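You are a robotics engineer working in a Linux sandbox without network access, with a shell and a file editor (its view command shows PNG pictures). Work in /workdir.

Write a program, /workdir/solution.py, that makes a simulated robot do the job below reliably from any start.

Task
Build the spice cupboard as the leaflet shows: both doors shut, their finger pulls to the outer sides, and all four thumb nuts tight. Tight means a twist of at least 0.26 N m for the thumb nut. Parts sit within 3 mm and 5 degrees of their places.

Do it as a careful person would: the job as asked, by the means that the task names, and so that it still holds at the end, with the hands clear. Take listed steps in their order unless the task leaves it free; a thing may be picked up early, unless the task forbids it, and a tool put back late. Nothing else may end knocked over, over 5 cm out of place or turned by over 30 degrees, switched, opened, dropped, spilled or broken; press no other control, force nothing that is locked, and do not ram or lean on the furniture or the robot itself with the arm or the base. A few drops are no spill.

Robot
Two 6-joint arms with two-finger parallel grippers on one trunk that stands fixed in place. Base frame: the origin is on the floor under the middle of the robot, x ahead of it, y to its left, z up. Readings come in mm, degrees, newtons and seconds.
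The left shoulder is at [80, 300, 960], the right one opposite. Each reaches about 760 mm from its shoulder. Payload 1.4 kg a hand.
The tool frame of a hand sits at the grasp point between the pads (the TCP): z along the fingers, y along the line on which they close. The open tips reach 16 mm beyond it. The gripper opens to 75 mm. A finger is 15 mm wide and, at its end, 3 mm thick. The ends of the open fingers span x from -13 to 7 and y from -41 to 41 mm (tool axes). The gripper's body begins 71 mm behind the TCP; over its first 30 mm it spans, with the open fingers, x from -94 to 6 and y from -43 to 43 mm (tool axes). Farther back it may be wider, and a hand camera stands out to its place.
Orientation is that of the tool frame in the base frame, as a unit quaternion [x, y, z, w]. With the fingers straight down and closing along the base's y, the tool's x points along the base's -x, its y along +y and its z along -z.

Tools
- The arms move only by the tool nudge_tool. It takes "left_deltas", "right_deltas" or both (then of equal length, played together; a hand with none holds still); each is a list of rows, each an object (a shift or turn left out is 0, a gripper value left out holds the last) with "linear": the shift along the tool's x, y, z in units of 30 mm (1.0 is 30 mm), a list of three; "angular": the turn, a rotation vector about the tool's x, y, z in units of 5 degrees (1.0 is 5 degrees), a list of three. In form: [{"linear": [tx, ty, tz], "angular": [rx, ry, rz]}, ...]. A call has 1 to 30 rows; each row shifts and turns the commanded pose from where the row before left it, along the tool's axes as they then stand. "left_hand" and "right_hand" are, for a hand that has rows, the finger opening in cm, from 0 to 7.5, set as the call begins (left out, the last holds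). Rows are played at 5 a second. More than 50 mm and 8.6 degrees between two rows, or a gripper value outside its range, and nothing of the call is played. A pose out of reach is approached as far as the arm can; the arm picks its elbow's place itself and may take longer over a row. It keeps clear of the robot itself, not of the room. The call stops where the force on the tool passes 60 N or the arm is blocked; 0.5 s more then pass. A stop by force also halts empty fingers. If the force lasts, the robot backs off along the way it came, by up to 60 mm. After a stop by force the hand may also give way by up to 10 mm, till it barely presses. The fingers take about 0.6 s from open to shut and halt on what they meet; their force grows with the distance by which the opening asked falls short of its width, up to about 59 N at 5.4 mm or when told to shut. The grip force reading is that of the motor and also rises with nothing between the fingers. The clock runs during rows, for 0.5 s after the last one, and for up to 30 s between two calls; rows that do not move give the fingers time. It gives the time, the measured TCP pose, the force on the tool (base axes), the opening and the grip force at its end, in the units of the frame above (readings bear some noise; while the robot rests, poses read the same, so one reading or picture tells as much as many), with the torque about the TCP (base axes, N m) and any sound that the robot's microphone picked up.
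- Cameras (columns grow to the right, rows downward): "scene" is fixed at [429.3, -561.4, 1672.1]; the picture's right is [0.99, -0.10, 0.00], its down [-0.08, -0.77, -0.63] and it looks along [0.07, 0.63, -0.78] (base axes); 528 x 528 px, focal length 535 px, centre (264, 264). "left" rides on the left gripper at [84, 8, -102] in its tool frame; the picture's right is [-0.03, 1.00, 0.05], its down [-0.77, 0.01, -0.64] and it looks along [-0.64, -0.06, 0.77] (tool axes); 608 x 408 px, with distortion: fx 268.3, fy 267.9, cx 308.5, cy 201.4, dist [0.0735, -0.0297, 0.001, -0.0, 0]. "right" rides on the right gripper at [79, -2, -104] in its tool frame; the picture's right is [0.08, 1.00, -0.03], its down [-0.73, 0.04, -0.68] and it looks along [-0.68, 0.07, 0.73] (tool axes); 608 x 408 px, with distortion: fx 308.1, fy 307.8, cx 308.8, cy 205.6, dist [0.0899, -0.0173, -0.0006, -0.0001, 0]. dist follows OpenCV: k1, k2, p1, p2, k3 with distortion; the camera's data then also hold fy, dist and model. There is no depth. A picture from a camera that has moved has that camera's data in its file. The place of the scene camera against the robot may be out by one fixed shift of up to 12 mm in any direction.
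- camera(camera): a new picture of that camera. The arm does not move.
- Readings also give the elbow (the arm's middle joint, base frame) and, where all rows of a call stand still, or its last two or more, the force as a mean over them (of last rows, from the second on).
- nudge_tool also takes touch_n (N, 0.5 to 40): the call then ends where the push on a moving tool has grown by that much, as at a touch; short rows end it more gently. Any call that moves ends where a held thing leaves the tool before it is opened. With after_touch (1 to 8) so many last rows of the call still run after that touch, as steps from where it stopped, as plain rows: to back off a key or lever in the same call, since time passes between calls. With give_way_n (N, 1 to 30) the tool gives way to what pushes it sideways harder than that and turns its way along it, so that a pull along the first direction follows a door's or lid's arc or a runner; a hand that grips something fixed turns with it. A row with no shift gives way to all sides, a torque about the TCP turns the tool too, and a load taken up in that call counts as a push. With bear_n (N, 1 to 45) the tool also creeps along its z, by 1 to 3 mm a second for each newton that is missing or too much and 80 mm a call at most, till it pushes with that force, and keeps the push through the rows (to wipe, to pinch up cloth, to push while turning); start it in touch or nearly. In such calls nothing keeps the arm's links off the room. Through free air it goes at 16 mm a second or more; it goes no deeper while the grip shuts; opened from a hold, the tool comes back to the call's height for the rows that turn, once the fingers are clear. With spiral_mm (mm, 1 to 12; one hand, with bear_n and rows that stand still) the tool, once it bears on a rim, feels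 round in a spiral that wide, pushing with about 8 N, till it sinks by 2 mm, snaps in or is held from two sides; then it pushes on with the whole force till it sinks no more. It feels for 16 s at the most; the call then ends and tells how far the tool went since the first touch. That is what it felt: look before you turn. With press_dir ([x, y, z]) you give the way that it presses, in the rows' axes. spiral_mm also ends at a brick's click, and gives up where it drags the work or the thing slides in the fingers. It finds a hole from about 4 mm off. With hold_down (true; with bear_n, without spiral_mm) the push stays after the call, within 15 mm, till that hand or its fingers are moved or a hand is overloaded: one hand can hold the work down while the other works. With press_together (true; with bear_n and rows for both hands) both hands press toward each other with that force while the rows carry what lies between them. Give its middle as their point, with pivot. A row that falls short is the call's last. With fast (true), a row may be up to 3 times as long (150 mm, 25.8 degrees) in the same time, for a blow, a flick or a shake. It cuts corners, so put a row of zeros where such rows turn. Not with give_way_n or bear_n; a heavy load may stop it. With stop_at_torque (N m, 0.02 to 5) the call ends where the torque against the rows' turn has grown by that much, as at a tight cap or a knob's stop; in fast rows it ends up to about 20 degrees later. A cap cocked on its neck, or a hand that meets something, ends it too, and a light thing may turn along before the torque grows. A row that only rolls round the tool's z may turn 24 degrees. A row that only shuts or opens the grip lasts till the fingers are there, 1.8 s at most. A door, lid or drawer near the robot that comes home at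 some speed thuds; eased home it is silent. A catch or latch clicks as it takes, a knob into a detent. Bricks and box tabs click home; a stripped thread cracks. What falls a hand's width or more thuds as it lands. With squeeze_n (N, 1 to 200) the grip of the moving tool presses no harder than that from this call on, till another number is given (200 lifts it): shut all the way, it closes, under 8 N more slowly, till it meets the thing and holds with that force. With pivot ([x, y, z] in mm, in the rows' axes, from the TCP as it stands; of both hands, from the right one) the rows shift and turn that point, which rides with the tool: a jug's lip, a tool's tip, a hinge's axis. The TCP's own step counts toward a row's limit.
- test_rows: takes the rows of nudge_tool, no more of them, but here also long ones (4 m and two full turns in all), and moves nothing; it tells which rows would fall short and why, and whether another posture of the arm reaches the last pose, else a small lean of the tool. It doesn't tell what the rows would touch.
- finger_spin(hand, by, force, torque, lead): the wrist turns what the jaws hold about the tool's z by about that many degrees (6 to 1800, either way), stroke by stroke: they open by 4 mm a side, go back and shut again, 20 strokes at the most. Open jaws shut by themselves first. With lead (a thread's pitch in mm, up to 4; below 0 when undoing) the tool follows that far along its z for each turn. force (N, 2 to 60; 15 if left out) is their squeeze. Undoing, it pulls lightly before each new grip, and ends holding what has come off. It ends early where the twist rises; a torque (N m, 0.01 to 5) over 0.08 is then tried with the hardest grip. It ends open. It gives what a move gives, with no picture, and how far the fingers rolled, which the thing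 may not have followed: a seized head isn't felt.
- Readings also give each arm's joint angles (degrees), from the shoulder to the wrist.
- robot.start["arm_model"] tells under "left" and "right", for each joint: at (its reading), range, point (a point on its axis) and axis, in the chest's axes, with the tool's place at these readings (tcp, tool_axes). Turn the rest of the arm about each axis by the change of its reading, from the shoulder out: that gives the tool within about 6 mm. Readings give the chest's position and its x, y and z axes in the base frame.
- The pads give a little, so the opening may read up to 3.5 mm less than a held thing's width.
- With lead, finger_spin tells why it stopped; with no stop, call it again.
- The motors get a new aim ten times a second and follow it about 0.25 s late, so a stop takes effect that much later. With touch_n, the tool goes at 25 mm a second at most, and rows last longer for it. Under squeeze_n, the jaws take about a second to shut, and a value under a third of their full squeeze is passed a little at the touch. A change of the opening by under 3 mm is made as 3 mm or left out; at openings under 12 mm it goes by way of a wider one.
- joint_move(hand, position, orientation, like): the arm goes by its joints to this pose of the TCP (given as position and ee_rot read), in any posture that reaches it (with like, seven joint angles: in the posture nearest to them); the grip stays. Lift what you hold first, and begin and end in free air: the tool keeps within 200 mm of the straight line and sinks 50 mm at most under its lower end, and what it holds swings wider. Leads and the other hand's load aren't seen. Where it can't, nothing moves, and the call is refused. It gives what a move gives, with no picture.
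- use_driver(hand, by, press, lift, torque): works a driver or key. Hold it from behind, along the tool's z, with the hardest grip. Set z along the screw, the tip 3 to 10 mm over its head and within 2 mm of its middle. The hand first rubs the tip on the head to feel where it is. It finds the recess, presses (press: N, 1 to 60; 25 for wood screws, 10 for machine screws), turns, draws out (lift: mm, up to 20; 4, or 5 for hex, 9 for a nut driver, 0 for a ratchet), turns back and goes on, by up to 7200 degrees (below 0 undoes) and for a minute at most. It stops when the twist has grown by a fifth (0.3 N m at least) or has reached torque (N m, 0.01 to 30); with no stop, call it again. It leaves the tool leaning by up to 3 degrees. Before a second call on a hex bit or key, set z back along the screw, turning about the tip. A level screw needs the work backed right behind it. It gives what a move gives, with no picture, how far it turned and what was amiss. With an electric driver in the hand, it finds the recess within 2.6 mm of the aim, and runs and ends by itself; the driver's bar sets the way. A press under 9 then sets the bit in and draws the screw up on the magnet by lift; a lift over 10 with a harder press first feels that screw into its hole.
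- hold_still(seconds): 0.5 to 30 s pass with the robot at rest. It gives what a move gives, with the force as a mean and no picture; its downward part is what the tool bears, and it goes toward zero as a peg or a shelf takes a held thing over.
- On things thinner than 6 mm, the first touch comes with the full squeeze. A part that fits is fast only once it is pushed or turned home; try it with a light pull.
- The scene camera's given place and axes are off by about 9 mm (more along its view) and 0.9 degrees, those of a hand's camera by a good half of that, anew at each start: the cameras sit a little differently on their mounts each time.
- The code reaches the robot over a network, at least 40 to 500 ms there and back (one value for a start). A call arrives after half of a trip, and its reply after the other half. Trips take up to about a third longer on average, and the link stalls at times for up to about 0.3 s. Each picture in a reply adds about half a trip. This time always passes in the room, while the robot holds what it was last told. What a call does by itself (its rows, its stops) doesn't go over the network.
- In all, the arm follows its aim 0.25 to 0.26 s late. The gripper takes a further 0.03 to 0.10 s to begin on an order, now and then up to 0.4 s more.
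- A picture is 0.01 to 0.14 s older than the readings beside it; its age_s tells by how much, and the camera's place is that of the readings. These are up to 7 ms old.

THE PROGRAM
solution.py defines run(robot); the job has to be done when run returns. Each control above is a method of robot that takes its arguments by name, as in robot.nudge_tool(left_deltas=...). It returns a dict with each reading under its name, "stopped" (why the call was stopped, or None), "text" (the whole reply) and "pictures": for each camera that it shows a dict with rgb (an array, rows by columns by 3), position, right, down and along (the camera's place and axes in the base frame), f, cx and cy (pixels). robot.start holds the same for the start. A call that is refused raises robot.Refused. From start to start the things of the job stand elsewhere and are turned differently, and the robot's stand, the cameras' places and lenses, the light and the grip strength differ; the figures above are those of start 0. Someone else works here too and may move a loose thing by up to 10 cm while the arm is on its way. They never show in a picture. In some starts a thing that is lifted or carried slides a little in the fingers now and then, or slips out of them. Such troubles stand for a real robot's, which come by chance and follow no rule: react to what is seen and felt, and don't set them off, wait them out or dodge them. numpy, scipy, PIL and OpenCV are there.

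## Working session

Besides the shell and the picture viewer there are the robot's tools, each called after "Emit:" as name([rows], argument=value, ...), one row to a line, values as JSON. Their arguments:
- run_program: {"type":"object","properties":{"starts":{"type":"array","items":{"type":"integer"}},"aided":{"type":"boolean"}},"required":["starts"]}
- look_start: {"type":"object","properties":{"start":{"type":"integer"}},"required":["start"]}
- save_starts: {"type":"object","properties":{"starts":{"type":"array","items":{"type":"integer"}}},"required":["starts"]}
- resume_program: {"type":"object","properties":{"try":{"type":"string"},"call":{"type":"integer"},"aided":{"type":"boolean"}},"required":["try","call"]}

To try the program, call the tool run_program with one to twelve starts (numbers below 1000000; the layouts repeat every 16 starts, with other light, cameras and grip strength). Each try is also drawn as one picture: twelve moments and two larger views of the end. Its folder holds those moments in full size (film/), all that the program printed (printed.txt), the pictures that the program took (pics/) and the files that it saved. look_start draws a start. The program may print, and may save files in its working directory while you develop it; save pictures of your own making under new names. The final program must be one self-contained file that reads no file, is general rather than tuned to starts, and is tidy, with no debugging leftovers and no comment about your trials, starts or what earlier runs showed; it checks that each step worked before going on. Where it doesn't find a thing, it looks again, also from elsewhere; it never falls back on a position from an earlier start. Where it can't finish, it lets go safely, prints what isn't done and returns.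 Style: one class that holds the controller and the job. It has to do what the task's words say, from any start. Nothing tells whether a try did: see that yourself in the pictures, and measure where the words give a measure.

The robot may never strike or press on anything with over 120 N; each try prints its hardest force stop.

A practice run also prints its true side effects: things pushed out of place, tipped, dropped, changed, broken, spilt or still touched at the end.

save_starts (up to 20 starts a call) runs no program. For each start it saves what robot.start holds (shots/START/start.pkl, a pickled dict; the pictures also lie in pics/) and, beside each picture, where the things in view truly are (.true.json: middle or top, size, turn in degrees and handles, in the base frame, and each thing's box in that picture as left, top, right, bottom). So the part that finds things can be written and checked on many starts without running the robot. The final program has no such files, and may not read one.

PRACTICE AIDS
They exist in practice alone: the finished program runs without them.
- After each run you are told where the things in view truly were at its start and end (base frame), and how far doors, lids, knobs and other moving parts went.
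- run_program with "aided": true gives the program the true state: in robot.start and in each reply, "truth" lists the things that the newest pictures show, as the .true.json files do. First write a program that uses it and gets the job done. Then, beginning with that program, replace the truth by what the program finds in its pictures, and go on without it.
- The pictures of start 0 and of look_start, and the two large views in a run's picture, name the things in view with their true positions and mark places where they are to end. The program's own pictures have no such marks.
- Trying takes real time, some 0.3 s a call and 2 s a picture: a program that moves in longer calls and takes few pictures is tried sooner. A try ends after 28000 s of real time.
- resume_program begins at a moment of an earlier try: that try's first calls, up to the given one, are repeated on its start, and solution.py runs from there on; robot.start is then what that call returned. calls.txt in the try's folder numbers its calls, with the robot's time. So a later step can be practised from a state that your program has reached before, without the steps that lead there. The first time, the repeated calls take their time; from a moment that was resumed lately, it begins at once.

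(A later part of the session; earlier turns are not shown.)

```bash
cd /workdir && cat src/50_job.py | head -260
```

```text
    # ------------------------------------------------------------ handling

    def make_way(self, hand, tools):
        """Announces where a hand will go, and has the other arm leave if it is too near."""
        for arm in self.arms.values():
            arm.ahead = []
        ahead = np.array([self.within_reach(hand, tool) for tool in tools])
        if self.clearance(hand, ahead, 40, self.other_arm(hand), self.arms[hand].load, 40.0).min() < 35:
            self.park(OTHER[hand])
        self.arms[hand].ahead = list(ahead)

    def lowest(self, part):
        return min(tips[:, 2].min() for _, tips in self.blocks(part))

    def take(self, hand, part, k, lean=0.0):
        """Shuts the fingers on a part that rests somewhere or that the other hand holds."""
        arm, g = self.arms[hand], self.grasps(part)
        _, opening, bite = self.leaning(part, k, lean)

        def tool(back):
            return self.leaning(part, k, lean)[0] @ shift(0, 0, -back)

        self.travel(hand, self.within_reach(hand, tool(70)), opening)
        if self.look(hand, part) is False:
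            self.miss(part, "is not seen where it should be")
        for back in (32, 0):
            self.settle(hand, shift(0, 0, 5 * abs(lean)) @ tool(back), within=1.5, tries=3)
            if self.look(hand, part) is False:
                self.let_go(hand, opening)
                self.miss(part, "has moved away")
        self.settle(hand, tool(0), within=1.0, tries=3)
        off = six_of(inverse(self.where(hand)) @ tool(0)) * (1, 0, 1, 0, 1, 0)
        if abs(lean) > 10 * DEG:
            self.glide(hand, [shift(0, 0, -12 * abs(lean)) @ tool(0)], shake=True)
        self.grip(hand, 0, rest=3, squeeze_n=200)
        self.say('gripped', arm.opening, g.width[k], off)
        if not max(0.7, g.width[k] - 4) < arm.opening < g.width[k] + 3 + 12 * abs(lean):
            self.let_go(hand, max(opening, arm.opening + 10))
            self.miss(part, "did not come between the fingers")
        arm.load, arm.firm, self.arms[OTHER[hand]].load = part, g.fits[k], None
        self.attach(part, hand, shift(0, 0, 0.7 * (g.depth[k] - bite)) @ motion(off) @ inverse(g.tools[k]), np.zeros(6))
        self.doubt(part, np.array((1, 0.3, 1, 0.7, 1.5, 0.7)) * (1 + 4 * abs(lean)))

    def miss(self, part, what):
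        """Gives up a step, and marks a loose part to be looked for."""
        if not part.placed and not self.in_hand(part):
            self.strays.append(part)
        raise RuntimeError(f"the {part.kind} {what}")

    def let_go(self, hand, opening):
        """Opens the fingers and draws them off by the clearest straight way."""
        self.arms[hand].load = None
        self.grip(hand, opening, rest=2)
        T, slants = self.where(hand), spread(80, 10) * DEG
        steps = np.linspace(6, 60, 10)
        tools = T @ shift(np.outer(np.sin(slants), steps), 0, -np.outer(np.cos(slants), steps))
        q, room = self.reach(hand, tools)
        gap = self.clearance(hand, q.reshape(-1, 6), opening, self.obstacles() + self.other_arm(hand)).reshape(room.shape)
        merit = gap.clip(None, 2).sum(1) + 0.3 * gap[:, -1] + room.clip(None, 0).sum(1) / DEG - np.abs(slants)
        self.drive(hand, q[merit.argmax()])
        self.arms[hand].ahead = []

    def lift(self, hand, rise):
        self.glide(hand, [shift(0, 0, rise) @ self.where(hand)], stride=8)

    def grab(self, plan):
        self.say('PLAN', plan.part.kind, plan.hand, plan.cost, plan.k, plan.lean / DEG)
        if plan.cost == np.inf:
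            self.miss(plan.part, "is out of reach")
        self.make_way(plan.hand, self.leaning(plan.part, plan.k, plan.lean)[0] @ shift(0, 0, (-70, 0)))
        if not plan.part.placed:
            self.doubt(plan.part, (2, 2, 0.5, 0.3, 0.3, 1))
        self.take(plan.hand, plan.part, plan.k, plan.lean)

    def pick_up(self, plan):
        rested = self.lowest(plan.part)
        self.grab(plan)
        self.lift(plan.hand, 34 + max(0, rested - self.lowest(plan.part)))

    def hand_over(self, giver, costs):
        """Passes a load into the other hand, by the cheapest grasp for which the arms can meet."""
        part, opening = self.arms[giver].load, self.arms[giver].opening + 10
        for k in sorted(np.flatnonzero(costs < np.inf), key=costs.item)[:20]:
            q = self.meeting(giver, k)
            if q is not None:
                self.make_way(giver, [forward(giver, q)])
                self.travel(giver, q)
                self.arms[giver].ahead, planned = [], self.held(giver)
                self.size_up(OTHER[giver], part, self.grasps(part).foot[[k], :3, 3], 1.5)
                self.say('PASS', k, costs[k], self.slid(giver, planned))
                if self.slid(giver, planned) < 6:
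                    self.take(OTHER[giver], part, k)
                    self.let_go(giver, opening)
                return
        raise RuntimeError(f"the {part.kind} cannot be passed to the other hand")

    def slid(self, hand, held):
        """How far the load has been seen to move in the fingers since it was held so."""
        points = FITS[self.arms[hand].load.kind].points
        return np.linalg.norm(carry(held @ inverse(self.held(hand)), points) - points, axis=1).max()

    def on_bench(self, part, poses):
        """In which of these poses a part lies among the other things, where there is sure to be bench."""
        tips = box_corners(part.shape.bounds * self.scale)
        inner = carry(poses, (tips + tips.mean(0)) / 2)[..., :2]
        return (inner @ self.bench_edges[:, :2].T + self.bench_edges[:, 2]).max((1, 2)) < 0

    def resting_places(self, hand, part, held, opening, onto=None, keep_free=()):
        """Tool poses that lay a part on a free spot of the bench or of a loose board; the roomiest first."""
        spots = box((-18, 30), 70, np.pi) if onto else box((220, 720), 650, np.pi)
        x, y, yaw = self.rng.uniform(*spots, (4000 if onto else 30000, 3)).T
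        rests = turn(1, self.rng.choice((-0.5, 0.5), len(x)) * np.pi * (part.kind in RACK_PLAY))
        low = carry(rests, box_corners(part.shape.bounds * self.scale))[..., 2].min(1)
        poses = self.where(onto or "bench") @ shift(x, y, BOARD * self.scale * bool(onto) + 3 - low) @ turn(2, yaw) @ rests
        poses, around = poses[self.on_bench(part, poses)], self.obstacles(part, onto)[1:] + list(keep_free)
        poses = poses[self.reach(hand, poses @ held)[1] > 3 * DEG]
        poses = poses[self.gap(self.body_beads(part), poses, self.obstacles(part)) > 1]
        q = backward(hand, poses @ held)
        gap = np.minimum(self.gap(self.body_beads(part), poses, around), self.clearance(hand, q, opening + 14, around))
        gap[self.clearance(hand, q, opening + 14, self.obstacles(part)) < 2] = 0
        self.say('SET DOWN', hand, len(gap), (gap > 4).sum(), gap.max(initial=0))
        return poses[sorted(np.flatnonzero(gap > 4), key=lambda k: effort(q[k], UPRIGHT) / 100 - gap[k])] @ held

    def set_down(self, hand, onto=None, keep_free=()):
        arm = self.arms[hand]
        for tool in self.resting_places(hand, arm.load, self.held(hand), arm.opening, onto, keep_free)[:5]:
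            self.make_way(hand, [tool])
            if self.travel(hand, self.within_reach(hand, shift(0, 0, 32) @ tool), insist=False):
                for height in (5, -3):
                    self.settle(hand, shift(0, 0, height) @ tool, within=1.5, tries=2)
                self.attach(arm.load, onto or "bench", inverse(self.where(onto or "bench")) @ self.where(arm.load), np.full(6, 2.0))
                return self.let_go(hand, arm.opening + 10)
        raise RuntimeError(f"there is no room to lay the {arm.load.kind} down")

    def lane(self, part, ignored=()):
        """Shifts that slide a far part toward the nearer shoulder, as far as there is room."""
        spot, T, balls = self.middle(part), self.where(part), self.body_beads(part)
        out, lanes = (spot - shoulder(nearer_hand(spot)))[:2], []
        for angle in np.arctan2(*out[::-1]) + spread(30, 10) * DEG:
            pulls = np.outer(np.arange(0, 300, 10), (-np.cos(angle), -np.sin(angle)))
            far, lane = np.linalg.norm(out + pulls, axis=1), shift(*pulls.T, 0)
            gap = self.gap(balls, lane @ T, self.obstacles(part, *ignored)[1:])
            count = max(1, np.cumprod((far > HANDY) & (gap >= min(10, gap[0])) & self.on_bench(part, lane @ T)).sum())
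            lanes.append((far[count - 1] + 4 * count, lane[:count]))
        return min(lanes, key=lambda option: option[0])[1]

    def drag(self, part, lane):
        """Presses the shut fingertips on a part and slides it along the lane."""
        T, hand, leans = self.where(part), nearer_hand(self.middle(part)), np.arange(30, 70, 6) * DEG
        top = T @ shift(0, 0, part.shape.bulk[0, 1, 2] * self.scale + 3) @ turn(2, np.pi * (T[:3, 0] @ lane[-1, :3, 3] > 0))
        ways = []
        for askew, roll in itertools.product(spread(45, 15) * DEG, (np.pi / 2, -np.pi / 2)):
            tools = lane[:, None] @ top @ turn(2, askew) @ turn(1, -leans) @ turn(2, roll) @ FINGERS_DOWN @ shift(0, 0, -16)
            tried = shift(0, 0, (0, 35)) @ tools.reshape(-1, 1, 4, 4)
            cost = self.strain(hand, tried, np.zeros(len(tried)), self.obstacles(part)).reshape(len(lane), -1) + leans ** 2 + askew ** 2
            count = np.cumprod(cost.min(1) < np.inf).sum()
            ways.append((cost.min(1)[:count].sum() - 9 * count, tools[np.arange(count), cost.argmin(1)[:count]]))
        tools = min(ways, key=lambda way: way[0])[1]
        self.say('DRAG', lane[-1, :3, 3], np.arccos(-tools[:, 2, 2]) / DEG)
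        if len(tools) > 1:
            self.make_way(hand, tools)
            self.travel(hand, self.within_reach(hand, shift(0, 0, 35) @ tools[0]), 0)
            if self.look(hand, part) is not False:
                tools = self.where(part) @ inverse(T) @ tools
                self.settle(hand, shift(0, 0, 5) @ tools[0], within=2.0, tries=3)
                self.glide(hand, shift(0, 0, -12) @ tools, stride=7, tremble=0.4)
                self.lift(hand, 50)
                part.pose = lane[len(tools) - 1] @ part.pose
        self.refind(part)

    def lay_away(self, part, onto, keep_free):
        """Moves a loose part out of the way, with the hand that has more room for it. Tells whether it could."""
        g, options = self.grasps(part), [(0, None)]
        for hand in SIDE:
            plan = self.best_pick([part], {hand: g.cost, OTHER[hand]: g.cost + np.inf})
            if plan.sure:
                options.append((len(self.resting_places(hand, part, g.tools[plan.k], g.width[plan.k], onto, keep_free)), plan))
        plan = max(options, key=lambda option: option[0])[1]
        if plan:
            self.pick_up(plan)
            self.set_down(plan.hand, onto, keep_free)
        return bool(plan)

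    def make_room(self, part, onward):
        """Drags a far part nearer, or first lays away what is in the way. Tells whether there was anything to do."""
        others = [body for body in self.bodies if self.state(body) == "loose" and body is not part]
        lane, pose = self.lane(part), part.pose
        part.pose = lane[-1] @ pose
        enough, part.pose = self.best_pick([part], onward).sure, pose
        needed = [block(box(45, 25, 5) + part.shape.bounds * self.scale, T) for T in self.lane(part, others) @ self.where(part)]
        for other in sorted(others, key=lambda body: body.parent is not part) * (not enough):
            board = next((body for body in others if body.kind == "shelf" and other.kind != "shelf"), None)
            if self.gap(self.body_beads(other), self.where(other)[None], needed)[0] < 0 and self.lay_away(other, board, needed):
                return True
        if len(lane) > 1:
            self.drag(part, lane)
        return len(lane) > 1

    def fetch(self, kind, place):
        """Has a part of this kind in a hand. Gives what each grasp of it costs from there to its place."""
        for hand, arm in self.arms.items():
            if arm.load and arm.load.kind != kind:
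                self.set_down(hand)
        onward = self.prospects(self.spares(kind)[0], place)
        if not any(arm.load for arm in self.arms.values()):
            for left in range(4, -1, -1):
                plan = self.best_pick(self.spares(kind), onward)
                if plan.sure or plan.part.parent != "bench" or not (left and self.make_room(plan.part, onward)):
                    break
            self.pick_up(plan)
        return onward

    # ------------------------------------------------------------ fitting

    def station(self, way, height):
        """Where a part is to be at this height over its place. A door goes in ajar."""
        return self.raised(way.part, way.place, height, way.lean) @ shift(0, -DOOR_AJAR * (way.part.kind == "door"), 0)

    def offsets(self, part, pose):
        """How far the engaging points of a part are from where this pose has them, along the base's axes."""
        points = FITS[part.kind].points * self.scale
        return (carry(self.where(part), points) - carry(pose, points)) @ self.where(self.base)[:3, :3]

    def height(self, way):
        return self.offsets(way.part, self.station(way, 0))[:, 2].max()

    def enter(self, hand, way):
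        """Brings the load over its place and tries it in a few times. If it stays out, it is lifted clear again."""
        part, other, door = way.part, OTHER[hand], way.part.kind == "door"
        entry, points = (FITS[part.kind].entry - way.place[2, 3]) * self.scale, FITS[part.kind].points * self.scale
        clear = entry if door else (ROD_TOP - way.place[2, 3]) * self.scale

        def tool(height):
            return self.station(way, height) @ self.held(hand)

        above = shift(*-45 * self.where(self.base)[:3, 0]) @ tool(clear + 14) if door else tool(clear + 26)
        self.make_way(hand, [above, tool(entry), tool((entry + way.end) / 2), tool(way.end), tool(way.end) @ shift(0, 0, -60)])
        self.travel(hand, self.within_reach(hand, above))
        planned = self.held(hand)
        self.look(hand)
        if self.size_up(other, part, points, 0.8) is False or self.slid(hand, planned) > 6:
            self.say('NOTE slid %.0f' % self.slid(hand, planned))
            return False
        planned = self.held(hand)
        self.settle(hand, self.station(way, clear + 7), part, points, within=2.0, tries=3)
        for attempt in range(6):
            aside = shift(0.5 * ((attempt + 1) // 2) * (-1) ** attempt, self.rng.normal(0, 0.2 * attempt), 0)
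            hover = self.station(way, entry + 3.5) @ aside
            self.settle(hand, hover, part, points, within=1.5, tries=1)
            self.look(hand)
            seen = self.look(other, part) if attempt % 2 else self.size_up(other, part, points, 0.5)
            if seen is False or self.slid(hand, planned) > 4:
                self.say('NOTE hover', seen, '%.0f' % self.slid(hand, planned))
                break
            self.settle(hand, self.station(way, entry + 3.5) @ aside, part, points, within=0.9, tries=4)
            self.report(hand, part, way.place, 'hover')
            self.glide(hand, [self.station(way, entry - 9) @ aside @ self.held(hand)], stride=2.5, tremble=0.5, shake=True)
            seen = self.height(way) < entry - 2.5 and self.look(other, part) is not False
            self.report(hand, part, way.place, 'ENTRY %d %.1f' % (attempt, entry - self.height(way)))
```

```bash
cd /workdir && cat t59.py; cat dev/fake.py; sed -n 260,484p src/50_job.py
```

```text
"""dry run of the track step"""
import sys;sys.path.insert(0,'dev')
from fake import *
from t45 import upto
ims=[]
def plan(c,im,th):
    px=lambda p:np.c_[(780-p[:,1])*.4,(1000-p[:,0])*.4].astype(np.int32)
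    for b in c.racks+c.bodies:
        for _,t in c.blocks(b):cv2.polylines(im,[cv2.convexHull(px(t))],True,{'track':(255,0,0),'rail':(0,150,0)}.get(b.kind,(0,0,0)),th if b.kind in('track','rail') else 1)
for n in map(int,sys.argv[1:]):
    c=faked(upto(n,7));c.strays=[];log=[];c.say=lambda *a:a[0] in('PLAN','DRAG','SET DOWN','TROUBLE') and print('  ',*a)
    for b in c.bodies:b.slot=None
    c.bench_edges=ConvexHull(np.concatenate([t[:,:2] for b in c.bodies+c.racks if b.kind!='leaflet' for _,t in c.blocks(b)])).equations
    c.refind=lambda p:0;print(n);im=np.full((330,480,3),255,np.uint8);plan(c,im,1);pu=c.pick_up
    def pick(p):
        if p.part.kind=='track':plan(c,im,2)
        pu(p)
    c.pick_up=pick
    try:
        c.fetch('track',STEPS[7][1]);t=c.arms['left'].load;c.seat(t,STEPS[7][1]);c.arms['left'].load=None;c.fetch('shelf',STEPS[8][1]);plan(c,im,1);r=c.spares('rail');p=c.best_pick(r);print('   rail later',p.cost,p.lean/DEG)
    except RuntimeError as e:print('FAIL',e)
    cv2.putText(im,str(n),(4,18),0,.6,(0,0,0));ims.append(im)
save(ims,nc=4)
"""kinematic stand-in for the robot, to catch slips in the code before a run"""
from hooks import *
class Fake:
    Refused=KeyError;start=None
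    def __init__(s,c):
        s.c=c;s.t=0;s.T={h:forward(h,a.q) for h,a in c.arms.items()};s.g={h:a.opening for h,a in c.arms.items()};s.w=10;s.tq=0
        for h,a in c.arms.items():a.command=s.T[h]
    def nudge_tool(s,**k):
        r={'text':'','stopped':None};s.tq=(s.tq+.1)%1
        for h,sd in SIDE.items():
            for row in k.get(h+'_deltas',[]):
                assert np.linalg.norm(row['linear'])*30<50 and np.linalg.norm(row['angular'])*5<8.6,row
                s.T[h]=s.T[h]@motion(np.r_[np.array(row['linear'])*30,np.array(row['angular'])*5*DEG]);s.t+=.2
            if h+'_hand' in k:s.g[h]=k[h+'_hand']*10 or s.w
            q=backward(h,s.T[h])/DEG
            r.update({h+'_joint angles':[-sd*q[0],q[1],0,q[2],q[3],90+sd*q[4],sd*q[5]],h+'_position':s.T[h][:3,3].copy(),h+'_ee_rot':Rotation.from_matrix(s.T[h][:3,:3]).as_quat(),h+'_opening':s.g[h],h+'_ft_force':[0,0,0],h+'_ft_torque':[0,0,s.tq]})
        s.t+=.7;r['time_s']=s.t;return r
def faked(c):
    f=Fake(c);c.robot=Link(f);c.dump=lambda *a:0;c.looks=0
    def look(*a):c.looks+=1;return True
    c.look=look;c.follow=lambda *a:True;c.unsure=lambda *a:.1;take=c.take
    def t(hand,part,k,*a):f.w=c.grasps(part).width[k]-.7;return take(hand,part,k,*a)
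    c.take=t
    for v in c.views:v.place=np.eye(4)
    return c
            self.report(hand, part, way.place, 'ENTRY %d %.1f' % (attempt, entry - self.height(way)))
            astray = np.abs(self.offsets(part, self.station(way, 0))[:, :2 - door]).max()
            if seen and self.height(way) < entry - 4 and astray < 3:
                return True
            self.lift(hand, entry + 6 - self.height(way))
        self.lift(hand, clear + 26 - self.offsets(part, self.station(way, 0))[:, 2].min())
        return False

    def feel(self, hand, goal, radius):
        """Presses the load toward a pose while it circles and turns a little, so that it finds its way."""
        lever = max(35.0, np.abs(FITS[self.arms[hand].load.kind].points).max())
        t, phase = np.linspace(0, 1, 46), self.rng.uniform(0, 2 * np.pi, 2)
        r = radius * np.minimum(t / 0.7, 1) * np.minimum((1 - t) / 0.1, 1)
        poses = goal @ shift(r * np.cos(20 * t + phase[0]), r * np.sin(20 * t + phase[0]), 0)
        poses = poses @ turn(2, r / lever * np.sin(31 * t + phase[1]))
        self.drive(hand, backward(hand, poses @ self.held(hand)), tremble=0.7, shake=True)

    def shut(self, hand, way):
        """Slides the held door into its post, leaning it toward the middle of the slot."""
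        home = self.raised(way.part, way.place, 0)
        for share in (0.6, 1.2, 0.2, 1.8):
            inward = shift(*self.where(self.base)[:3, 0] * -share * (way.place[0, 3] + ROD_X))
            self.glide(hand, inward @ home @ shift(0, (-DOOR_AJAR, 6), -1) @ self.held(hand), stride=2, tremble=0.6, shake=True)
            self.look(OTHER[hand], way.part)
            self.say('NOTE shut', '%.1f' % self.offsets(way.part, home)[0, 1])
            if (inverse(home) @ self.where(way.part))[1, 3] > -2:
                return

    def lower(self, hand, way):
        """Takes an engaged load down to its place and lets go."""
        part, home = way.part, way.end == 0
        self.glide(hand, [self.station(way, way.end - 4 * home) @ self.held(hand)], stride=7, tremble=0.5, shake=True)
        for radius in (2.0, 3.0, 4.0):
            self.say('HEIGHT', self.height(way), way.end)
            if self.height(way) < way.end + (1.3 if home and part.kind == "post" else 4.5):
                break
            self.say('NOTE feel %.0f' % (self.height(way) - way.end))
            self.feel(hand, self.station(way, way.end - 3 * radius * home), radius)
        if part.kind == "door":
            self.shut(hand, way)
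        self.report(hand, part, way.place, 'down')
        self.glide(hand, [self.where(hand)])
        self.seat(part, way.place)
        self.let_go(hand, self.arms[hand].opening + 8)

    def seat(self, part, place):
        """Expects a part at its place."""
        part.placed = True
        spreads = (0.5, 2.5, 1, 0.3, 2, 0.5) if part.kind == "door" else (0.5, 0.5, 1.5, 0.5, 0.7, 1)
        self.attach(part, self.base, self.sized(place), spreads)

    def mount(self, kind, place):
        """Gets one part of this kind to its place, and gives that part."""
        onward = self.fetch(kind, place)
        for rounds in range(9):
            hand, arm = next(item for item in self.arms.items() if item[1].load)
            part, way = arm.load, self.best_fit(hand, place)
            costs = np.where(self.passable(part, hand, [self.held(hand)], [arm.opening])[0], onward[OTHER[hand]], np.inf)
            self.say('WAY', hand, way.cost, way.lean / DEG, way.end, costs.min())
            if way.cost < np.inf and way.cost + 20 * (not arm.firm) < costs.min() + PASS_COST + rounds / 2:
                self.redraw(part, way.twin)
                if self.enter(hand, way):
                    self.lower(hand, way)
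                    return part
            else:
                self.hand_over(hand, costs)
        raise RuntimeError(f"the {kind} does not go in")

    def misfit(self, part, place):
        """How far a fitted part is seen to be from its place, as a share of what is allowed."""
        points, views = (FITS[part.kind].points + UP * part.shape.bounds[1] * 0.7) * self.scale, []
        for moving in (False, True, True):
            for hand in SIDE:
                self.seat(part, place)
                self.watch(hand, part, points) if moving else self.look(hand, part)
                views += self.fixed(self.views[-1:])
            self.seat(part, place)
            seen = self.follow(views, part)
            off = np.abs(self.offsets(part, self.raised(part, place, 0)).mean(0) / SEAT_LIMITS).max() if seen else np.inf
            self.report('left', part, place, 'SEAT %s %.2f' % (seen, self.unsure(part, points)))
            sure = self.P[part.index[2], part.index[2]] < 0.6 ** 2 and self.unsure(part, points) < 0.7
            if off < 1 and sure and self.match(views, [part]).quality > 0.72:
                break
        return off

    def check_seat(self, part, place):
        """Sees that a part sits right; if it does not, takes it again and works it home."""
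        for left in (2, 1, 0):
            off = self.misfit(part, place)
            self.say('MISFIT', part.kind, off)
            if off == np.inf:
                part.placed = False
                self.miss(part, "has not stayed at its place")
            if off < (1.0 if left and part.kind != "nut" else 1.6):
                return
            if left:
                plan = self.best_pick([part])
                self.grab(plan)
                self.lower(plan.hand, Record(part=part, place=place, lean=0.0, end=0.0))
        raise RuntimeError(f"the {part.kind} does not sit right")

    # ------------------------------------------------------------ screwing

    def stroke(self, nut, seat):
        """The hand and the tool poses for the longest clockwise stroke about a nut's seat."""
        g, options, obstacles = self.grasps(nut), [], self.obstacles(nut)
        around = shift(*seat) @ turn(2, -np.arange(0, 720, 7.5) * DEG)
        for hand, k in itertools.product(SIDE, np.flatnonzero(g.fits[:len(HOLDS["nut"])])):
            tools = around @ g.tools[k]
            free = self.strain(hand, tools[:, None], np.full(len(tools), g.width[k] + 10), obstacles, -0.7) < np.inf
            for first, end in np.flatnonzero(np.diff(np.r_[0, free, 0])).reshape(-1, 2):
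                spare = max(0, end - first - 25) // 2
                options.append((min(end - first, 25) / (1 + g.cost[k]), hand, tools[first + spare:end - spare]))
        if max((len(option[2]) for option in options), default=0) < 3:
            raise RuntimeError("there is no room to turn a nut")
        return max(options, key=lambda option: option[0])[1:]

    def twist(self, hand, seat):
        """The torque on a hand about the upright through a seat."""
        lever = (self.where(hand)[:3, 3] - seat) / 1000
        return (self.reply[hand + "_ft_torque"] + np.cross(lever, self.reply[hand + "_ft_force"]))[2]

    def tighten(self, hand, seat, sweep):
        """Turns a nut on in small steps with the hardest grip. Gives the greatest twist that it took."""
        self.grip(hand, 0, rest=2, squeeze_n=200)
        start, most = self.where(hand), 0.0
        for angle in np.arange(2.5, min(sweep, 50), 2.5):
            self.glide(hand, [shift(*seat) @ turn(2, -angle * DEG) @ shift(*-seat) @ start])
            most = max(most, self.twist(hand, seat))
            self.say('TWIST', angle, heading(self.where(hand) @ inverse(start)) / DEG, self.reply[hand + "_ft_torque"], self.reply[hand + "_ft_force"], self.twist(hand, seat))
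            if most > TIGHT or angle > 17 and most < 0.22:
                break
        self.glide(hand, [self.where(hand)])
        return most

    def screw(self, nut, place):
        """Runs a nut down stroke by stroke with a light grip, and tightens it."""
        seat = self.raised(nut, place, -THREAD * self.scale)[:3, 3]
        hand, tools = self.stroke(nut, seat + 1.5 * UP)
        width, sweep = self.grasps(nut).width[0], 7.5 * (len(tools) - 1)
        self.say('SCREW', hand, sweep, np.arccos(-tools[0][2, 2]) / DEG)
        self.make_way(hand, np.r_[tools[::3], tools[-1:], tools[:1] @ shift(0, 0, -50)])
        self.travel(hand, self.within_reach(hand, tools[0] @ shift(0, 0, -45)), width + 10)
        for back in (32, 19):
            self.look(hand, nut)
            self.settle(hand, tools[0] @ shift(0, 0, -back), within=1.5, tries=3)
        there, twists_met = self.settle(hand, tools[0], within=1.0, tries=3) < 4, []
        for turned in np.arange(sweep, (THREAD + 6) * 360 * there, sweep) / 360:
            self.grip(hand, 0, squeeze_n=12)
            if self.arms[hand].opening < width - 6:
                break
            free = self.drive(hand, backward(hand, shift(0, 0, -2) @ tools)) and self.twist(hand, seat) < 0.15
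            self.say('STROKE', self.arms[hand].opening, self.reply[hand + "_ft_torque"], self.reply[hand + "_ft_force"], six_of(inverse(tools[-1]) @ self.where(hand)) / [1, 1, 1, DEG, DEG, DEG])
            self.grip(hand, width + 10)
            self.drive(hand, backward(hand, tools[::-1]))
            self.settle(hand, tools[0], within=3.5, tries=1)
            if turned > THREAD + (0.8 if free else -0.8):
                self.settle(hand, tools[0], within=1.2, tries=2)
                twists_met.append(self.tighten(hand, seat, sweep))
                self.say('NOTE tight %.1f %.2f' % (turned, twists_met[-1]))
                if max(twists_met) > (TIGHT if len(twists_met) < 3 else TIGHT_ENOUGH):
                    self.seat(nut, shift(0, 0, -THREAD) @ place)
                    return self.let_go(hand, width + 10)
                self.grip(hand, width + 10)
                self.glide(hand, tools[:1])
        self.let_go(hand, width + 10)
        raise RuntimeError("a nut does not get tight")

    # ------------------------------------------------------------ the job

    def spares(self, kind):
        """The loose parts of a kind; looks for one if none is known."""
        return [body for body in self.bodies if body.kind == kind and not body.placed] or [self.search_for(kind)]

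    def persist(self, action, *arguments):
        """Tries something again where it goes wrong, after looking for what has gone astray."""
        for left in range(4, -1, -1):
            try:
                while self.strays:
                    self.refind(self.strays.pop())
                return action(*arguments)
            except (RuntimeError, self.robot.Refused) as trouble:
                self.say('TROUBLE', trouble)
                if not left:
                    raise

    def install(self, step):
        if not (step.part and step.part.placed):
            step.part = self.mount(step.kind, step.place)
        self.check_seat(step.part, step.place)

    def carry_out(self, step):
        self.persist(self.install, step)
        if step.kind == "nut":
            self.checkpoint('nut on')
            self.persist(self.screw, step.part, step.place)
        step.done = True

    def withdraw(self):
        """Lays down what is still held, and takes the hands away from the work."""
        for hand in sorted(SIDE, key=lambda hand: bool(self.arms[hand].load)):
            try:
                if self.arms[hand].load:
                    self.set_down(hand)
                self.park(hand)
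            except (RuntimeError, self.robot.Refused) as trouble:
                print(f"The {hand} hand stays where it is: {trouble}.")

    def build(self):
        try:
            self.survey()
            for step in self.steps:
                self.carry_out(step)
            for step in self.steps:
                if step.kind == "door" and self.misfit(step.part, step.place) > 1.3:
                    step.done = False
        except (RuntimeError, self.robot.Refused) as trouble:
            print(f"Stopped: {trouble}.")
        self.withdraw()
        left = [step.kind for step in self.steps if not step.done]
        print("Not done: " + ", ".join(left) + "." if left else "The cupboard is built.")


def run(robot):
    CupboardBuilder(robot).build()
```

Emit:
run_program(starts=[96,98,99,104,106,97,100,105], aided=true)

```text
start 96: the program ran to its end; ended at 1267 s after 511 calls; force stops 0; side effects: none; picture: runs/020_start96/film.png
truly, at the start (base frame, mm): double track middle [559.0, 469.0, 739.0], turned -82.0 degrees; short plank middle [344.0, 441.0, 769.0], turned -165.0 degrees; short plank middle [355.0, 402.0, 769.0], turned -165.0 degrees; short plank middle [366.0, 363.0, 769.0], turned -165.0 degrees; notched shelf middle [433.0, 91.0, 746.0], turned -72.0 degrees; short plank middle [376.0, 323.0, 769.0], turned -165.0 degrees; long plank middle [442.0, 456.0, 769.0], turned 91.0 degrees; long plank middle [485.0, 457.0, 769.0], turned 91.0 degrees; cabinet top middle [717.0, -167.0, 759.0], turned 10.0 degrees; sliding door middle [322.0, 523.0, 802.0], turned 15.0 degrees; sliding door middle [333.0, 484.0, 802.0], turned 15.0 degrees; corner post middle [485.0, -92.0, 806.0], turned 106.0 degrees; hanging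 rail middle [714.0, 530.0, 747.0], turned -132.0 degrees; corner post middle [501.0, -146.0, 806.0], turned 107.0 degrees; corner post middle [517.0, -200.0, 806.0], turned 106.0 degrees; corner post middle [532.0, -254.0, 806.0], turned 106.0 degrees
truly, at the end (base frame, mm): double track middle [556.0, 127.0, 764.0], turned 104.0 degrees; short plank middle [344.0, 441.0, 769.0], turned -165.0 degrees; short plank middle [355.0, 402.0, 769.0], turned -165.0 degrees; short plank middle [577.0, 252.0, 788.0], turned -167.0 degrees; notched shelf middle [611.0, 140.0, 831.0], turned -77.0 degrees; short plank middle [631.0, 26.0, 788.0], turned -167.0 degrees; long plank middle [672.0, 116.0, 826.0], turned -119.0 degrees; cabinet top middle [717.0, -167.0, 759.0], turned 10.0 degrees; sliding door middle [322.0, 523.0, 802.0], turned 15.0 degrees; sliding door middle [333.0, 484.0, 802.0], turned 15.0 degrees; corner post middle [624.0, 264.0, 822.0], turned -169.0 degrees; hanging rail middle [714.0, 530.0, 747.0], turned -132.0 degrees; corner post middle [678.0, 37.0, 822.0], turned -167.0 degrees; corner post middle [529.0, 241.0, 822.0], turned -167.0 degrees; corner post middle [582.0, 14.0, 822.0], turned 104.0 degrees; thumb nut middle [422.0, -90.0, 760.0], turned -45.0 degrees

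start 98: the program ran to its end; ended at 3260 s after 1265 calls; force stops 0; side effects: none; picture: runs/020_start98/film.png
truly, at the start (base frame, mm): double track middle [738.0, 419.0, 745.0], turned -53.0 degrees; short plank middle [326.0, 416.0, 775.0], turned -170.0 degrees; short plank middle [333.0, 376.0, 775.0], turned -170.0 degrees; short plank middle [340.0, 336.0, 775.0], turned -170.0 degrees; notched shelf middle [367.0, 77.0, 752.0], turned 78.0 degrees; short plank middle [346.0, 295.0, 775.0], turned -170.0 degrees; long plank middle [470.0, 433.0, 775.0], turned 97.0 degrees; long plank middle [513.0, 438.0, 775.0], turned 97.0 degrees; cabinet top middle [594.0, -208.0, 767.0], turned -74.0 degrees; sliding door middle [312.0, 500.0, 809.0], turned 10.0 degrees; sliding door middle [319.0, 460.0, 809.0], turned 10.0 degrees; corner post middle [416.0, -161.0, 812.0], turned 102.0 degrees; hanging rail middle [590.0, 403.0, 753.0], turned -79.0 degrees; corner post middle [428.0, -216.0, 812.0], turned 15.0 degrees; corner post middle [440.0, -271.0, 812.0], turned 14.0 degrees; corner post middle [452.0, -326.0, 812.0], turned 102.0 degrees
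truly, at the end (base frame, mm): double track middle [488.0, 91.0, 771.0], turned -85.0 degrees; short plank middle [548.0, -21.0, 865.0], turned 6.0 degrees; notched shelf middle [545.0, 96.0, 838.0], turned -84.0 degrees; short plank middle [548.0, -21.0, 795.0], turned 5.0 degrees; cabinet top middle [536.0, 96.0, 905.0], turned -84.0 degrees; sliding door middle [479.0, 143.0, 831.0], turned -85.0 degrees; sliding door middle [494.0, 38.0, 831.0], turned 95.0 degrees; hanging rail middle [586.0, 101.0, 919.0], turned -84.0 degrees; corner post middle [597.0, -16.0, 829.0], turned 6.0 degrees; corner post middle [476.0, 208.0, 829.0], turned 96.0 degrees; corner post middle [499.0, -26.0, 829.0], turned -174.0 degrees; thumb nut middle [573.0, 217.0, 914.0], turned -148.0 degrees; thumb nut middle [597.0, -16.0, 914.0], turned -162.0 degrees; thumb nut middle [476.0, 207.0, 912.0], turned -144.0 degrees; thumb nut middle [500.0, -25.0, 912.0], turned 11.0 degrees; plank holder middle [329.0, 396.0, 750.0], turned -80.0 degrees

start 99: the program ran to its end; ended at 1557 s after 613 calls; force stops 0; side effects: none; picture: runs/020_start99/film.png
truly, at the start (base frame, mm): double track middle [783.0, 367.0, 728.0], turned 80.0 degrees; short plank middle [319.0, 338.0, 757.0], turned 175.0 degrees; short plank middle [315.0, 298.0, 757.0], turned 175.0 degrees; short plank middle [312.0, 259.0, 757.0], turned 175.0 degrees; notched shelf middle [327.0, 3.0, 735.0], turned -100.0 degrees; short plank middle [309.0, 219.0, 757.0], turned 175.0 degrees; long plank middle [446.0, 324.0, 757.0], turned 91.0 degrees; long plank middle [487.0, 325.0, 757.0], turned 91.0 degrees; cabinet top middle [550.0, -295.0, 750.0], turned -178.0 degrees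; sliding door middle [325.0, 420.0, 789.0], turned -5.0 degrees; sliding door middle [322.0, 380.0, 789.0], turned -5.0 degrees; corner post middle [372.0, -171.0, 793.0], turned 86.0 degrees; hanging rail middle [632.0, 333.0, 736.0], turned -84.0 degrees; corner post middle [368.0, -225.0, 793.0], turned 86.0 degrees; corner post middle [364.0, -280.0, 793.0], turned 86.0 degrees; corner post middle [360.0, -334.0, 793.0], turned 86.0 degrees
truly, at the end (base frame, mm): double track middle [776.0, 366.0, 730.0], turned 79.0 degrees; short plank middle [319.0, 338.0, 757.0], turned 175.0 degrees; short plank middle [315.0, 298.0, 757.0], turned 175.0 degrees; short plank middle [524.0, 162.0, 776.0], turned -179.0 degrees; notched shelf middle [327.0, 3.0, 735.0], turned -100.0 degrees; short plank middle [528.0, -64.0, 776.0], turned -179.0 degrees; long plank middle [446.0, 324.0, 757.0], turned 91.0 degrees; long plank middle [573.0, 50.0, 776.0], turned -89.0 degrees; cabinet top middle [550.0, -295.0, 750.0], turned -178.0 degrees; sliding door middle [325.0, 420.0, 789.0], turned -5.0 degrees; sliding door middle [322.0, 380.0, 789.0], turned -5.0 degrees; corner post middle [571.0, 163.0, 809.0], turned -178.0 degrees; hanging rail middle [354.0, 69.0, 745.0], turned 75.0 degrees; corner post middle [575.0, -63.0, 809.0], turned 91.0 degrees; corner post middle [477.0, 161.0, 809.0], turned -179.0 degrees; corner post middle [481.0, -65.0, 809.0], turned -179.0 degrees

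start 104: the program ran to its end; ended at 994 s after 438 calls; force stops 0; side effects: none; picture: runs/020_start104/film.png
truly, at the start (base frame, mm): double track middle [647.0, 297.0, 732.0], turned -92.0 degrees; short plank middle [416.0, 301.0, 761.0], turned 173.0 degrees; short plank middle [421.0, 261.0, 761.0], turned 173.0 degrees; short plank middle [417.0, 222.0, 761.0], turned 173.0 degrees; notched shelf middle [385.0, 7.0, 738.0], turned -93.0 degrees; short plank middle [412.0, 183.0, 761.0], turned 173.0 degrees; long plank middle [523.0, 290.0, 761.0], turned 86.0 degrees; long plank middle [564.0, 287.0, 761.0], turned 86.0 degrees; cabinet top middle [662.0, -407.0, 751.0], turned 63.0 degrees; sliding door middle [435.0, 382.0, 793.0], turned -7.0 degrees; sliding door middle [430.0, 343.0, 793.0], turned -7.0 degrees; corner post middle [362.0, -187.0, 797.0], turned 91.0 degrees; hanging rail middle [697.0, 215.0, 739.0], turned -111.0 degrees; corner post middle [363.0, -241.0, 797.0], turned 91.0 degrees; corner post middle [364.0, -296.0, 797.0], turned 91.0 degrees; corner post middle [364.0, -350.0, 797.0], turned 91.0 degrees
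truly, at the end (base frame, mm): double track middle [492.0, -2.0, 758.0], turned -102.0 degrees; short plank middle [416.0, 301.0, 761.0], turned 173.0 degrees; short plank middle [421.0, 261.0, 761.0], turned 173.0 degrees; short plank middle [555.0, 99.0, 780.0], turned 168.0 degrees; notched shelf middle [385.0, 7.0, 738.0], turned -93.0 degrees; short plank middle [508.0, -122.0, 780.0], turned 168.0 degrees; long plank middle [522.0, 290.0, 761.0], turned 86.0 degrees; long plank middle [577.0, -21.0, 780.0], turned -102.0 degrees; cabinet top middle [662.0, -407.0, 751.0], turned 63.0 degrees; sliding door middle [435.0, 383.0, 793.0], turned -6.0 degrees; sliding door middle [430.0, 343.0, 793.0], turned -6.0 degrees; corner post middle [601.0, 89.0, 813.0], turned 168.0 degrees; hanging rail middle [697.0, 215.0, 739.0], turned -111.0 degrees; corner post middle [554.0, -131.0, 813.0], turned -12.0 degrees; corner post middle [508.0, 109.0, 813.0], turned 167.0 degrees; corner post middle [462.0, -112.0, 813.0], turned 168.0 degrees

start 106: the program ran to its end; ended at 3313 s after 1428 calls; force stops 0; side effects: none; picture: runs/020_start106/film.png
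truly, at the start (base frame, mm): double track middle [754.0, 257.0, 743.0], turned -82.0 degrees; short plank middle [412.0, 316.0, 776.0], turned -179.0 degrees; short plank middle [412.0, 271.0, 776.0], turned -179.0 degrees; short plank middle [413.0, 227.0, 776.0], turned -179.0 degrees; notched shelf middle [385.0, -80.0, 750.0], turned -91.0 degrees; short plank middle [413.0, 183.0, 776.0], turned -179.0 degrees; long plank middle [549.0, 328.0, 776.0], turned 73.0 degrees; long plank middle [594.0, 315.0, 776.0], turned 73.0 degrees; cabinet top middle [653.0, -361.0, 765.0], turned -14.0 degrees; sliding door middle [411.0, 408.0, 812.0], turned 1.0 degrees; sliding door middle [411.0, 363.0, 812.0], turned 1.0 degrees; corner post middle [402.0, -269.0, 815.0], turned -92.0 degrees; hanging rail middle [664.0, 274.0, 751.0], turned -101.0 degrees; corner post middle [397.0, -330.0, 815.0], turned 86.0 degrees; corner post middle [392.0, -391.0, 815.0], turned 86.0 degrees; corner post middle [387.0, -452.0, 815.0], turned 86.0 degrees
truly, at the end (base frame, mm): double track middle [486.0, -28.0, 770.0], turned -96.0 degrees; short plank middle [551.0, 92.0, 873.0], turned 174.0 degrees; short plank middle [526.0, -161.0, 873.0], turned -6.0 degrees; short plank middle [550.0, 92.0, 797.0], turned 175.0 degrees; notched shelf middle [547.0, -35.0, 843.0], turned -96.0 degrees; short plank middle [526.0, -161.0, 797.0], turned 174.0 degrees; cabinet top middle [539.0, -34.0, 916.0], turned -95.0 degrees; sliding door middle [488.0, 29.0, 836.0], turned -96.0 degrees; sliding door middle [483.0, -87.0, 836.0], turned 84.0 degrees; corner post middle [603.0, 87.0, 833.0], turned -5.0 degrees; hanging rail middle [592.0, -40.0, 931.0], turned -96.0 degrees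; corner post middle [497.0, 97.0, 833.0], turned 175.0 degrees; corner post middle [473.0, -156.0, 833.0], turned -96.0 degrees; corner post middle [578.0, -166.0, 833.0], turned 85.0 degrees; thumb nut middle [602.0, 87.0, 926.0], turned -163.0 degrees; thumb nut middle [578.0, -165.0, 926.0], turned 136.0 degrees

start 97: the program ran to its end; ended at 1470 s after 683 calls; force stops 0; side effects: none; picture: runs/020_start97/film.png
truly, at the start (base frame, mm): double track middle [600.0, 339.0, 731.0], turned -90.0 degrees; short plank middle [358.0, 383.0, 763.0], turned 175.0 degrees; short plank middle [355.0, 339.0, 763.0], turned 175.0 degrees; short plank middle [351.0, 295.0, 763.0], turned 175.0 degrees; notched shelf middle [334.0, 3.0, 738.0], turned 95.0 degrees; short plank middle [347.0, 251.0, 763.0], turned 175.0 degrees; long plank middle [482.0, 362.0, 763.0], turned 74.0 degrees; long plank middle [527.0, 349.0, 763.0], turned 74.0 degrees; cabinet top middle [611.0, -419.0, 755.0], turned 64.0 degrees; sliding door middle [366.0, 475.0, 799.0], turned -5.0 degrees; sliding door middle [362.0, 431.0, 799.0], turned -5.0 degrees; corner post middle [496.0, -224.0, 803.0], turned 73.0 degrees; hanging rail middle [641.0, 341.0, 739.0], turned -91.0 degrees; corner post middle [481.0, -283.0, 803.0], turned 76.0 degrees; corner post middle [466.0, -342.0, 803.0], turned 76.0 degrees; corner post middle [451.0, -401.0, 803.0], turned 76.0 degrees
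truly, at the end (base frame, mm): double track middle [600.0, 339.0, 731.0], turned -90.0 degrees; short plank middle [358.0, 383.0, 763.0], turned 175.0 degrees; short plank middle [355.0, 339.0, 763.0], turned 175.0 degrees; short plank middle [351.0, 295.0, 763.0], turned 175.0 degrees; notched shelf middle [334.0, 3.0, 738.0], turned 95.0 degrees; short plank middle [347.0, 251.0, 763.0], turned 175.0 degrees; long plank middle [482.0, 362.0, 763.0], turned 74.0 degrees; long plank middle [527.0, 349.0, 763.0], turned 74.0 degrees; cabinet top middle [611.0, -419.0, 755.0], turned 64.0 degrees; sliding door middle [362.0, 431.0, 799.0], turned -5.0 degrees; corner post middle [655.0, 123.0, 793.0], turned 87.0 degrees; hanging rail middle [641.0, 341.0, 739.0], turned -91.0 degrees; corner post middle [575.0, 129.0, 821.0], turned 177.0 degrees; corner post middle [564.0, -123.0, 821.0], turned 86.0 degrees; corner post middle [471.0, 134.0, 821.0], turned 179.0 degrees; thumb nut middle [431.0, -195.0, 754.0], turned -58.0 degrees

start 100: the program ran to its end; ended at 3482 s after 1472 calls; force stops 0; side effects: none; picture: runs/020_start100/film.png
truly, at the start (base frame, mm): double track middle [522.0, 139.0, 731.0], turned -173.0 degrees; short plank middle [378.0, 332.0, 760.0], turned -175.0 degrees; short plank middle [381.0, 292.0, 760.0], turned -175.0 degrees; short plank middle [385.0, 252.0, 760.0], turned -175.0 degrees; notched shelf middle [372.0, -32.0, 737.0], turned -91.0 degrees; short plank middle [389.0, 212.0, 760.0], turned -175.0 degrees; long plank middle [481.0, 326.0, 760.0], turned 85.0 degrees; long plank middle [523.0, 322.0, 760.0], turned 85.0 degrees; cabinet top middle [577.0, -396.0, 755.0], turned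 -89.0 degrees; sliding door middle [370.0, 414.0, 793.0], turned 5.0 degrees; sliding door middle [374.0, 375.0, 793.0], turned 5.0 degrees; corner post middle [441.0, -252.0, 796.0], turned 87.0 degrees; hanging rail middle [732.0, 282.0, 738.0], turned 47.0 degrees; corner post middle [438.0, -307.0, 796.0], turned 87.0 degrees; corner post middle [435.0, -362.0, 796.0], turned 87.0 degrees; corner post middle [432.0, -417.0, 796.0], turned 87.0 degrees
truly, at the end (base frame, mm): double track middle [522.0, -31.0, 756.0], turned 90.0 degrees; short plank middle [568.0, -146.0, 848.0], turned 0.0 degrees; notched shelf middle [578.0, -32.0, 821.0], turned -90.0 degrees; short plank middle [569.0, -146.0, 779.0], turned 180.0 degrees; cabinet top middle [569.0, -31.0, 887.0], turned -90.0 degrees; sliding door middle [520.0, 21.0, 815.0], turned -91.0 degrees; sliding door middle [524.0, -84.0, 815.0], turned 89.0 degrees; hanging rail middle [618.0, -31.0, 901.0], turned -90.0 degrees; corner post middle [616.0, -146.0, 813.0], turned 91.0 degrees; corner post middle [521.0, -146.0, 813.0], turned 180.0 degrees; corner post middle [522.0, 83.0, 813.0], turned 90.0 degrees; thumb nut middle [617.0, 83.0, 896.0], turned 155.0 degrees; thumb nut middle [616.0, -146.0, 896.0], turned 31.0 degrees; thumb nut middle [522.0, 83.0, 893.0], turned 73.0 degrees; thumb nut middle [521.0, -146.0, 893.0], turned 111.0 degrees; post board middle [405.0, -332.0, 736.0], turned -93.0 degrees

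start 105: the program ran to its end; ended at 3515 s after 1491 calls; force stops 0; side effects: none; picture: runs/020_start105/film.png
truly, at the start (base frame, mm): double track middle [518.0, 365.0, 743.0], turned -89.0 degrees; short plank middle [272.0, 388.0, 772.0], turned -166.0 degrees; short plank middle [282.0, 350.0, 772.0], turned -166.0 degrees; short plank middle [292.0, 312.0, 772.0], turned -166.0 degrees; notched shelf middle [312.0, 41.0, 749.0], turned -86.0 degrees; short plank middle [302.0, 274.0, 772.0], turned -166.0 degrees; long plank middle [386.0, 347.0, 772.0], turned 115.0 degrees; long plank middle [424.0, 364.0, 772.0], turned 115.0 degrees; cabinet top middle [618.0, -348.0, 764.0], turned 52.0 degrees; sliding door middle [252.0, 468.0, 804.0], turned 14.0 degrees; sliding door middle [262.0, 430.0, 804.0], turned 14.0 degrees; corner post middle [390.0, -202.0, 808.0], turned 94.0 degrees; hanging rail middle [634.0, 406.0, 750.0], turned -62.0 degrees; corner post middle [394.0, -256.0, 808.0], turned 94.0 degrees; corner post middle [398.0, -311.0, 808.0], turned 94.0 degrees; corner post middle [402.0, -365.0, 808.0], turned 94.0 degrees
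truly, at the end (base frame, mm): double track middle [446.0, 45.0, 767.0], turned -82.0 degrees; short plank middle [508.0, -61.0, 858.0], turned -172.0 degrees; notched shelf middle [501.0, 52.0, 832.0], turned -82.0 degrees; short plank middle [508.0, -61.0, 791.0], turned 8.0 degrees; cabinet top middle [492.0, 51.0, 897.0], turned -82.0 degrees; sliding door middle [436.0, 94.0, 826.0], turned -83.0 degrees; sliding door middle [454.0, -6.0, 826.0], turned 97.0 degrees; hanging rail middle [540.0, 58.0, 911.0], turned -82.0 degrees; corner post middle [431.0, 156.0, 823.0], turned 98.0 degrees; corner post middle [462.0, -68.0, 823.0], turned 98.0 degrees; corner post middle [555.0, -55.0, 823.0], turned -173.0 degrees; thumb nut middle [524.0, 169.0, 906.0], turned 79.0 degrees; thumb nut middle [555.0, -55.0, 906.0], turned -117.0 degrees; thumb nut middle [431.0, 156.0, 903.0], turned -96.0 degrees; thumb nut middle [462.0, -68.0, 903.0], turned -67.0 degrees; plank holder middle [277.0, 369.0, 748.0], turned -75.0 degrees
```

```bash
cd /workdir && python sm.py 020 | cut -c1-260; cat st.sh; cat sm.py
```

```text
020_start100 | 0pos@39 l e8 m0.3 | 1pos@78 r e7 m0.1 | 2pos@113 r e-1 e10 <feel 3> m0.1 | 3pos@165 r e25 m0.1 | 4lon@198 l > e6 <feel 22> m0.2 | 5sho@248 r e7 m0.3 | 6sho@291 l e9 m0.1 | 7tra@327 l+6 e5 m0.1 | 8she@363 r e10 m0.3 | 9lon@395 l > e3 e7 minf {458
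020_start104 | 0pos@39 l e10 m0.3 | 1pos@75 r e2 e9 m0.1 | 2pos@114 l e8 m0.1 | 3pos@144 r e9 m0.2 | 4lon@175 l > e5 m0.1 | 5sho@219 l e8 m0.1 | 6sho@256 l e8 m0.1 | 7tra@288 l-12 <hover True 6> e1 e2 e2 e2 <hover True 6> e11 m2.4 l {398 track is out of reach}
   RuntimeError: the track is out of reach END [438 994s cpu145]
020_start105 | 0pos@39 l e7 m0.2 | 1pos@70 r e2 e2 e8 m0.2 | 2pos@116 l e8 m0.2 | 3pos@148 r e9 m0.2 | 4lon@178 l e7 m0.1 | 5sho@209 l > e8 m0.2 | 6sho@251 l e9 m0.4 | 7tra@279 l !295:stopped {295 track has slipped out of fingers} l <slid 7> e7 m0.5 | 8she@344
020_start106 | 0pos@39 l e11 m0.1 | 1pos@77 r e8 <feel 3> m0.3 | 2pos@109 l e7 m0.1 | 3pos@140 r e9 <feel 2> m0.2 | 4lon@171 l > e6 m0.1 | 5sho@216 r e8 m0.1 | 6sho@256 l e8 m0.1 | 7tra@292 l-24 l-18 > e12 <hover True 16> <slid 13> e8 m0.2 | 8she@442 r r e8 m0
020_start96 | 0pos@39 l e7 m0.1 | 1pos@79 l e9 m0.5 | 2pos@115 l e9 <feel 2> m0.2 | 3pos@152 r e8 <feel 2> <feel 2> <feel 2> m0.2 | 4lon@194 l > e9 <feel 11> m0.5 | 5sho@246 l > e9 m0.3 | 6sho@291 l e7 <feel 5> m0.2 | 7tra@328 l+6 e7 <feel 7> <feel 6> m0.2 | 8
   RuntimeError: the long plank is out of reach END [511 1267s cpu137]
020_start97 | 0pos@39 l > > e4 e4 e4 e4 e4 e4 e3 e3 e4 e4 e4 e4 e4 e4 e4 e4 e4 e4 e4 e4 e4 <feel 9> <feel 6> <feel 3> minf {298 post has not stayed at its place} {351 no post was found} r > > e8 m0.7 | 1pos@413 r e12 m0.3 | 2pos@446 r e11 m0.6 T[4,2,-1] | 3pos
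   RuntimeError: no post was found END [683 1469s cpu137]
020_start98 | 0pos@39 l e3 e5 m0.2 | 1pos@76 l e10 m0.3 | 2pos@104 l e8 m0.3 | 3pos@141 r e8 <feel 1> m0.2 | 4lon@177 l > e5 m0.1 | 5sho@224 l > e6 <feel 5> m0.2 | 6sho@270 l e6 m0.3 | 7tra@303 l-12 l-18 > <hover True 5> <slid 7> e6 m0.1 | 8she@438 l l-12 e8 m
020_start99 | 0pos@39 l e6 m0.1 | 1pos@68 r e6 <feel 2> m0.1 | 2pos@102 l e8 m0.3 | 3pos@137 r e7 m0.1 | 4lon@172 l > e5 m0.3 | 5sho@222 l > e9 m0.1 | 6sho@262 l > e7 m0.1 | 7tra@304 l-18 l {364 track is out of reach} l {431 track is out of reach} {480 no trac
   RuntimeError: the track is out of reach END [613 1556s cpu153]
# st.sh RUN_start step [lines]
awk "/STEP $2 /,/STEP $(($2+1)) /" runs/${1/_/_start}*/log.txt | grep -v "stops so far" | sed 's/ cpu[0-9]*//; s/  */ /g' | uniq | cut -c1-150 | sed -n "${3:-1,400}p"
"""one line a step"""
import sys,glob,re
for a in sys.argv[1:]:
  for d in sorted(glob.glob('runs/'+(a.replace('_','_start') if '_' in a else a+'_')+'*')):
    o=[]
    for l in open(d+'/log.txt'):
        w=l.split()
        if l.startswith('  !'):
            if w[2]!='None':o.append('!'+w[1]+':'+w[2])
            continue
        if 'Error' in l and not l.startswith(' '):o.append('\n   '+l.strip()[:90]);continue
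        if len(w)<4 or not l.startswith('['):continue
        n=w[0][1:];t=w[3]
        if t=='STEP':o.append('| %s%s@%s'%(w[4],w[5][:3],n))
        elif t=='PLAN':o.append(w[-4][0]+('%+.0f'%float(w[-1]) if float(w[-1]) else ''))
        elif t=='PASS':o.append('>')
        elif t=='TROUBLE':o.append('{%s %s}'%(n,' '.join(w[4:]).replace('the ','')[:34]))
        elif t=='REPORT' and w[4]=='ENTRY':o.append('e%.0f'%float(w[6]))
        elif t=='MISFIT':o.append('m%.1f'%float(w[-1]))
        elif t=='NOTE':o.append('<'+' '.join(w[4:])+'>')
        elif t=='TRUTH':
            m=re.search(r'\[([^\[\]]*)\]\)',l)
            if not m:o.append('T?')
            else:
                v=[round(float(x)) for x in m.group(1).split(',')]
                if max(map(abs,v))>3:o.append('T'+str(v).replace(' ',''))
        elif t=='END':o.append('END '+' '.join(w[:3]))
    print(d[5:],*o)
```

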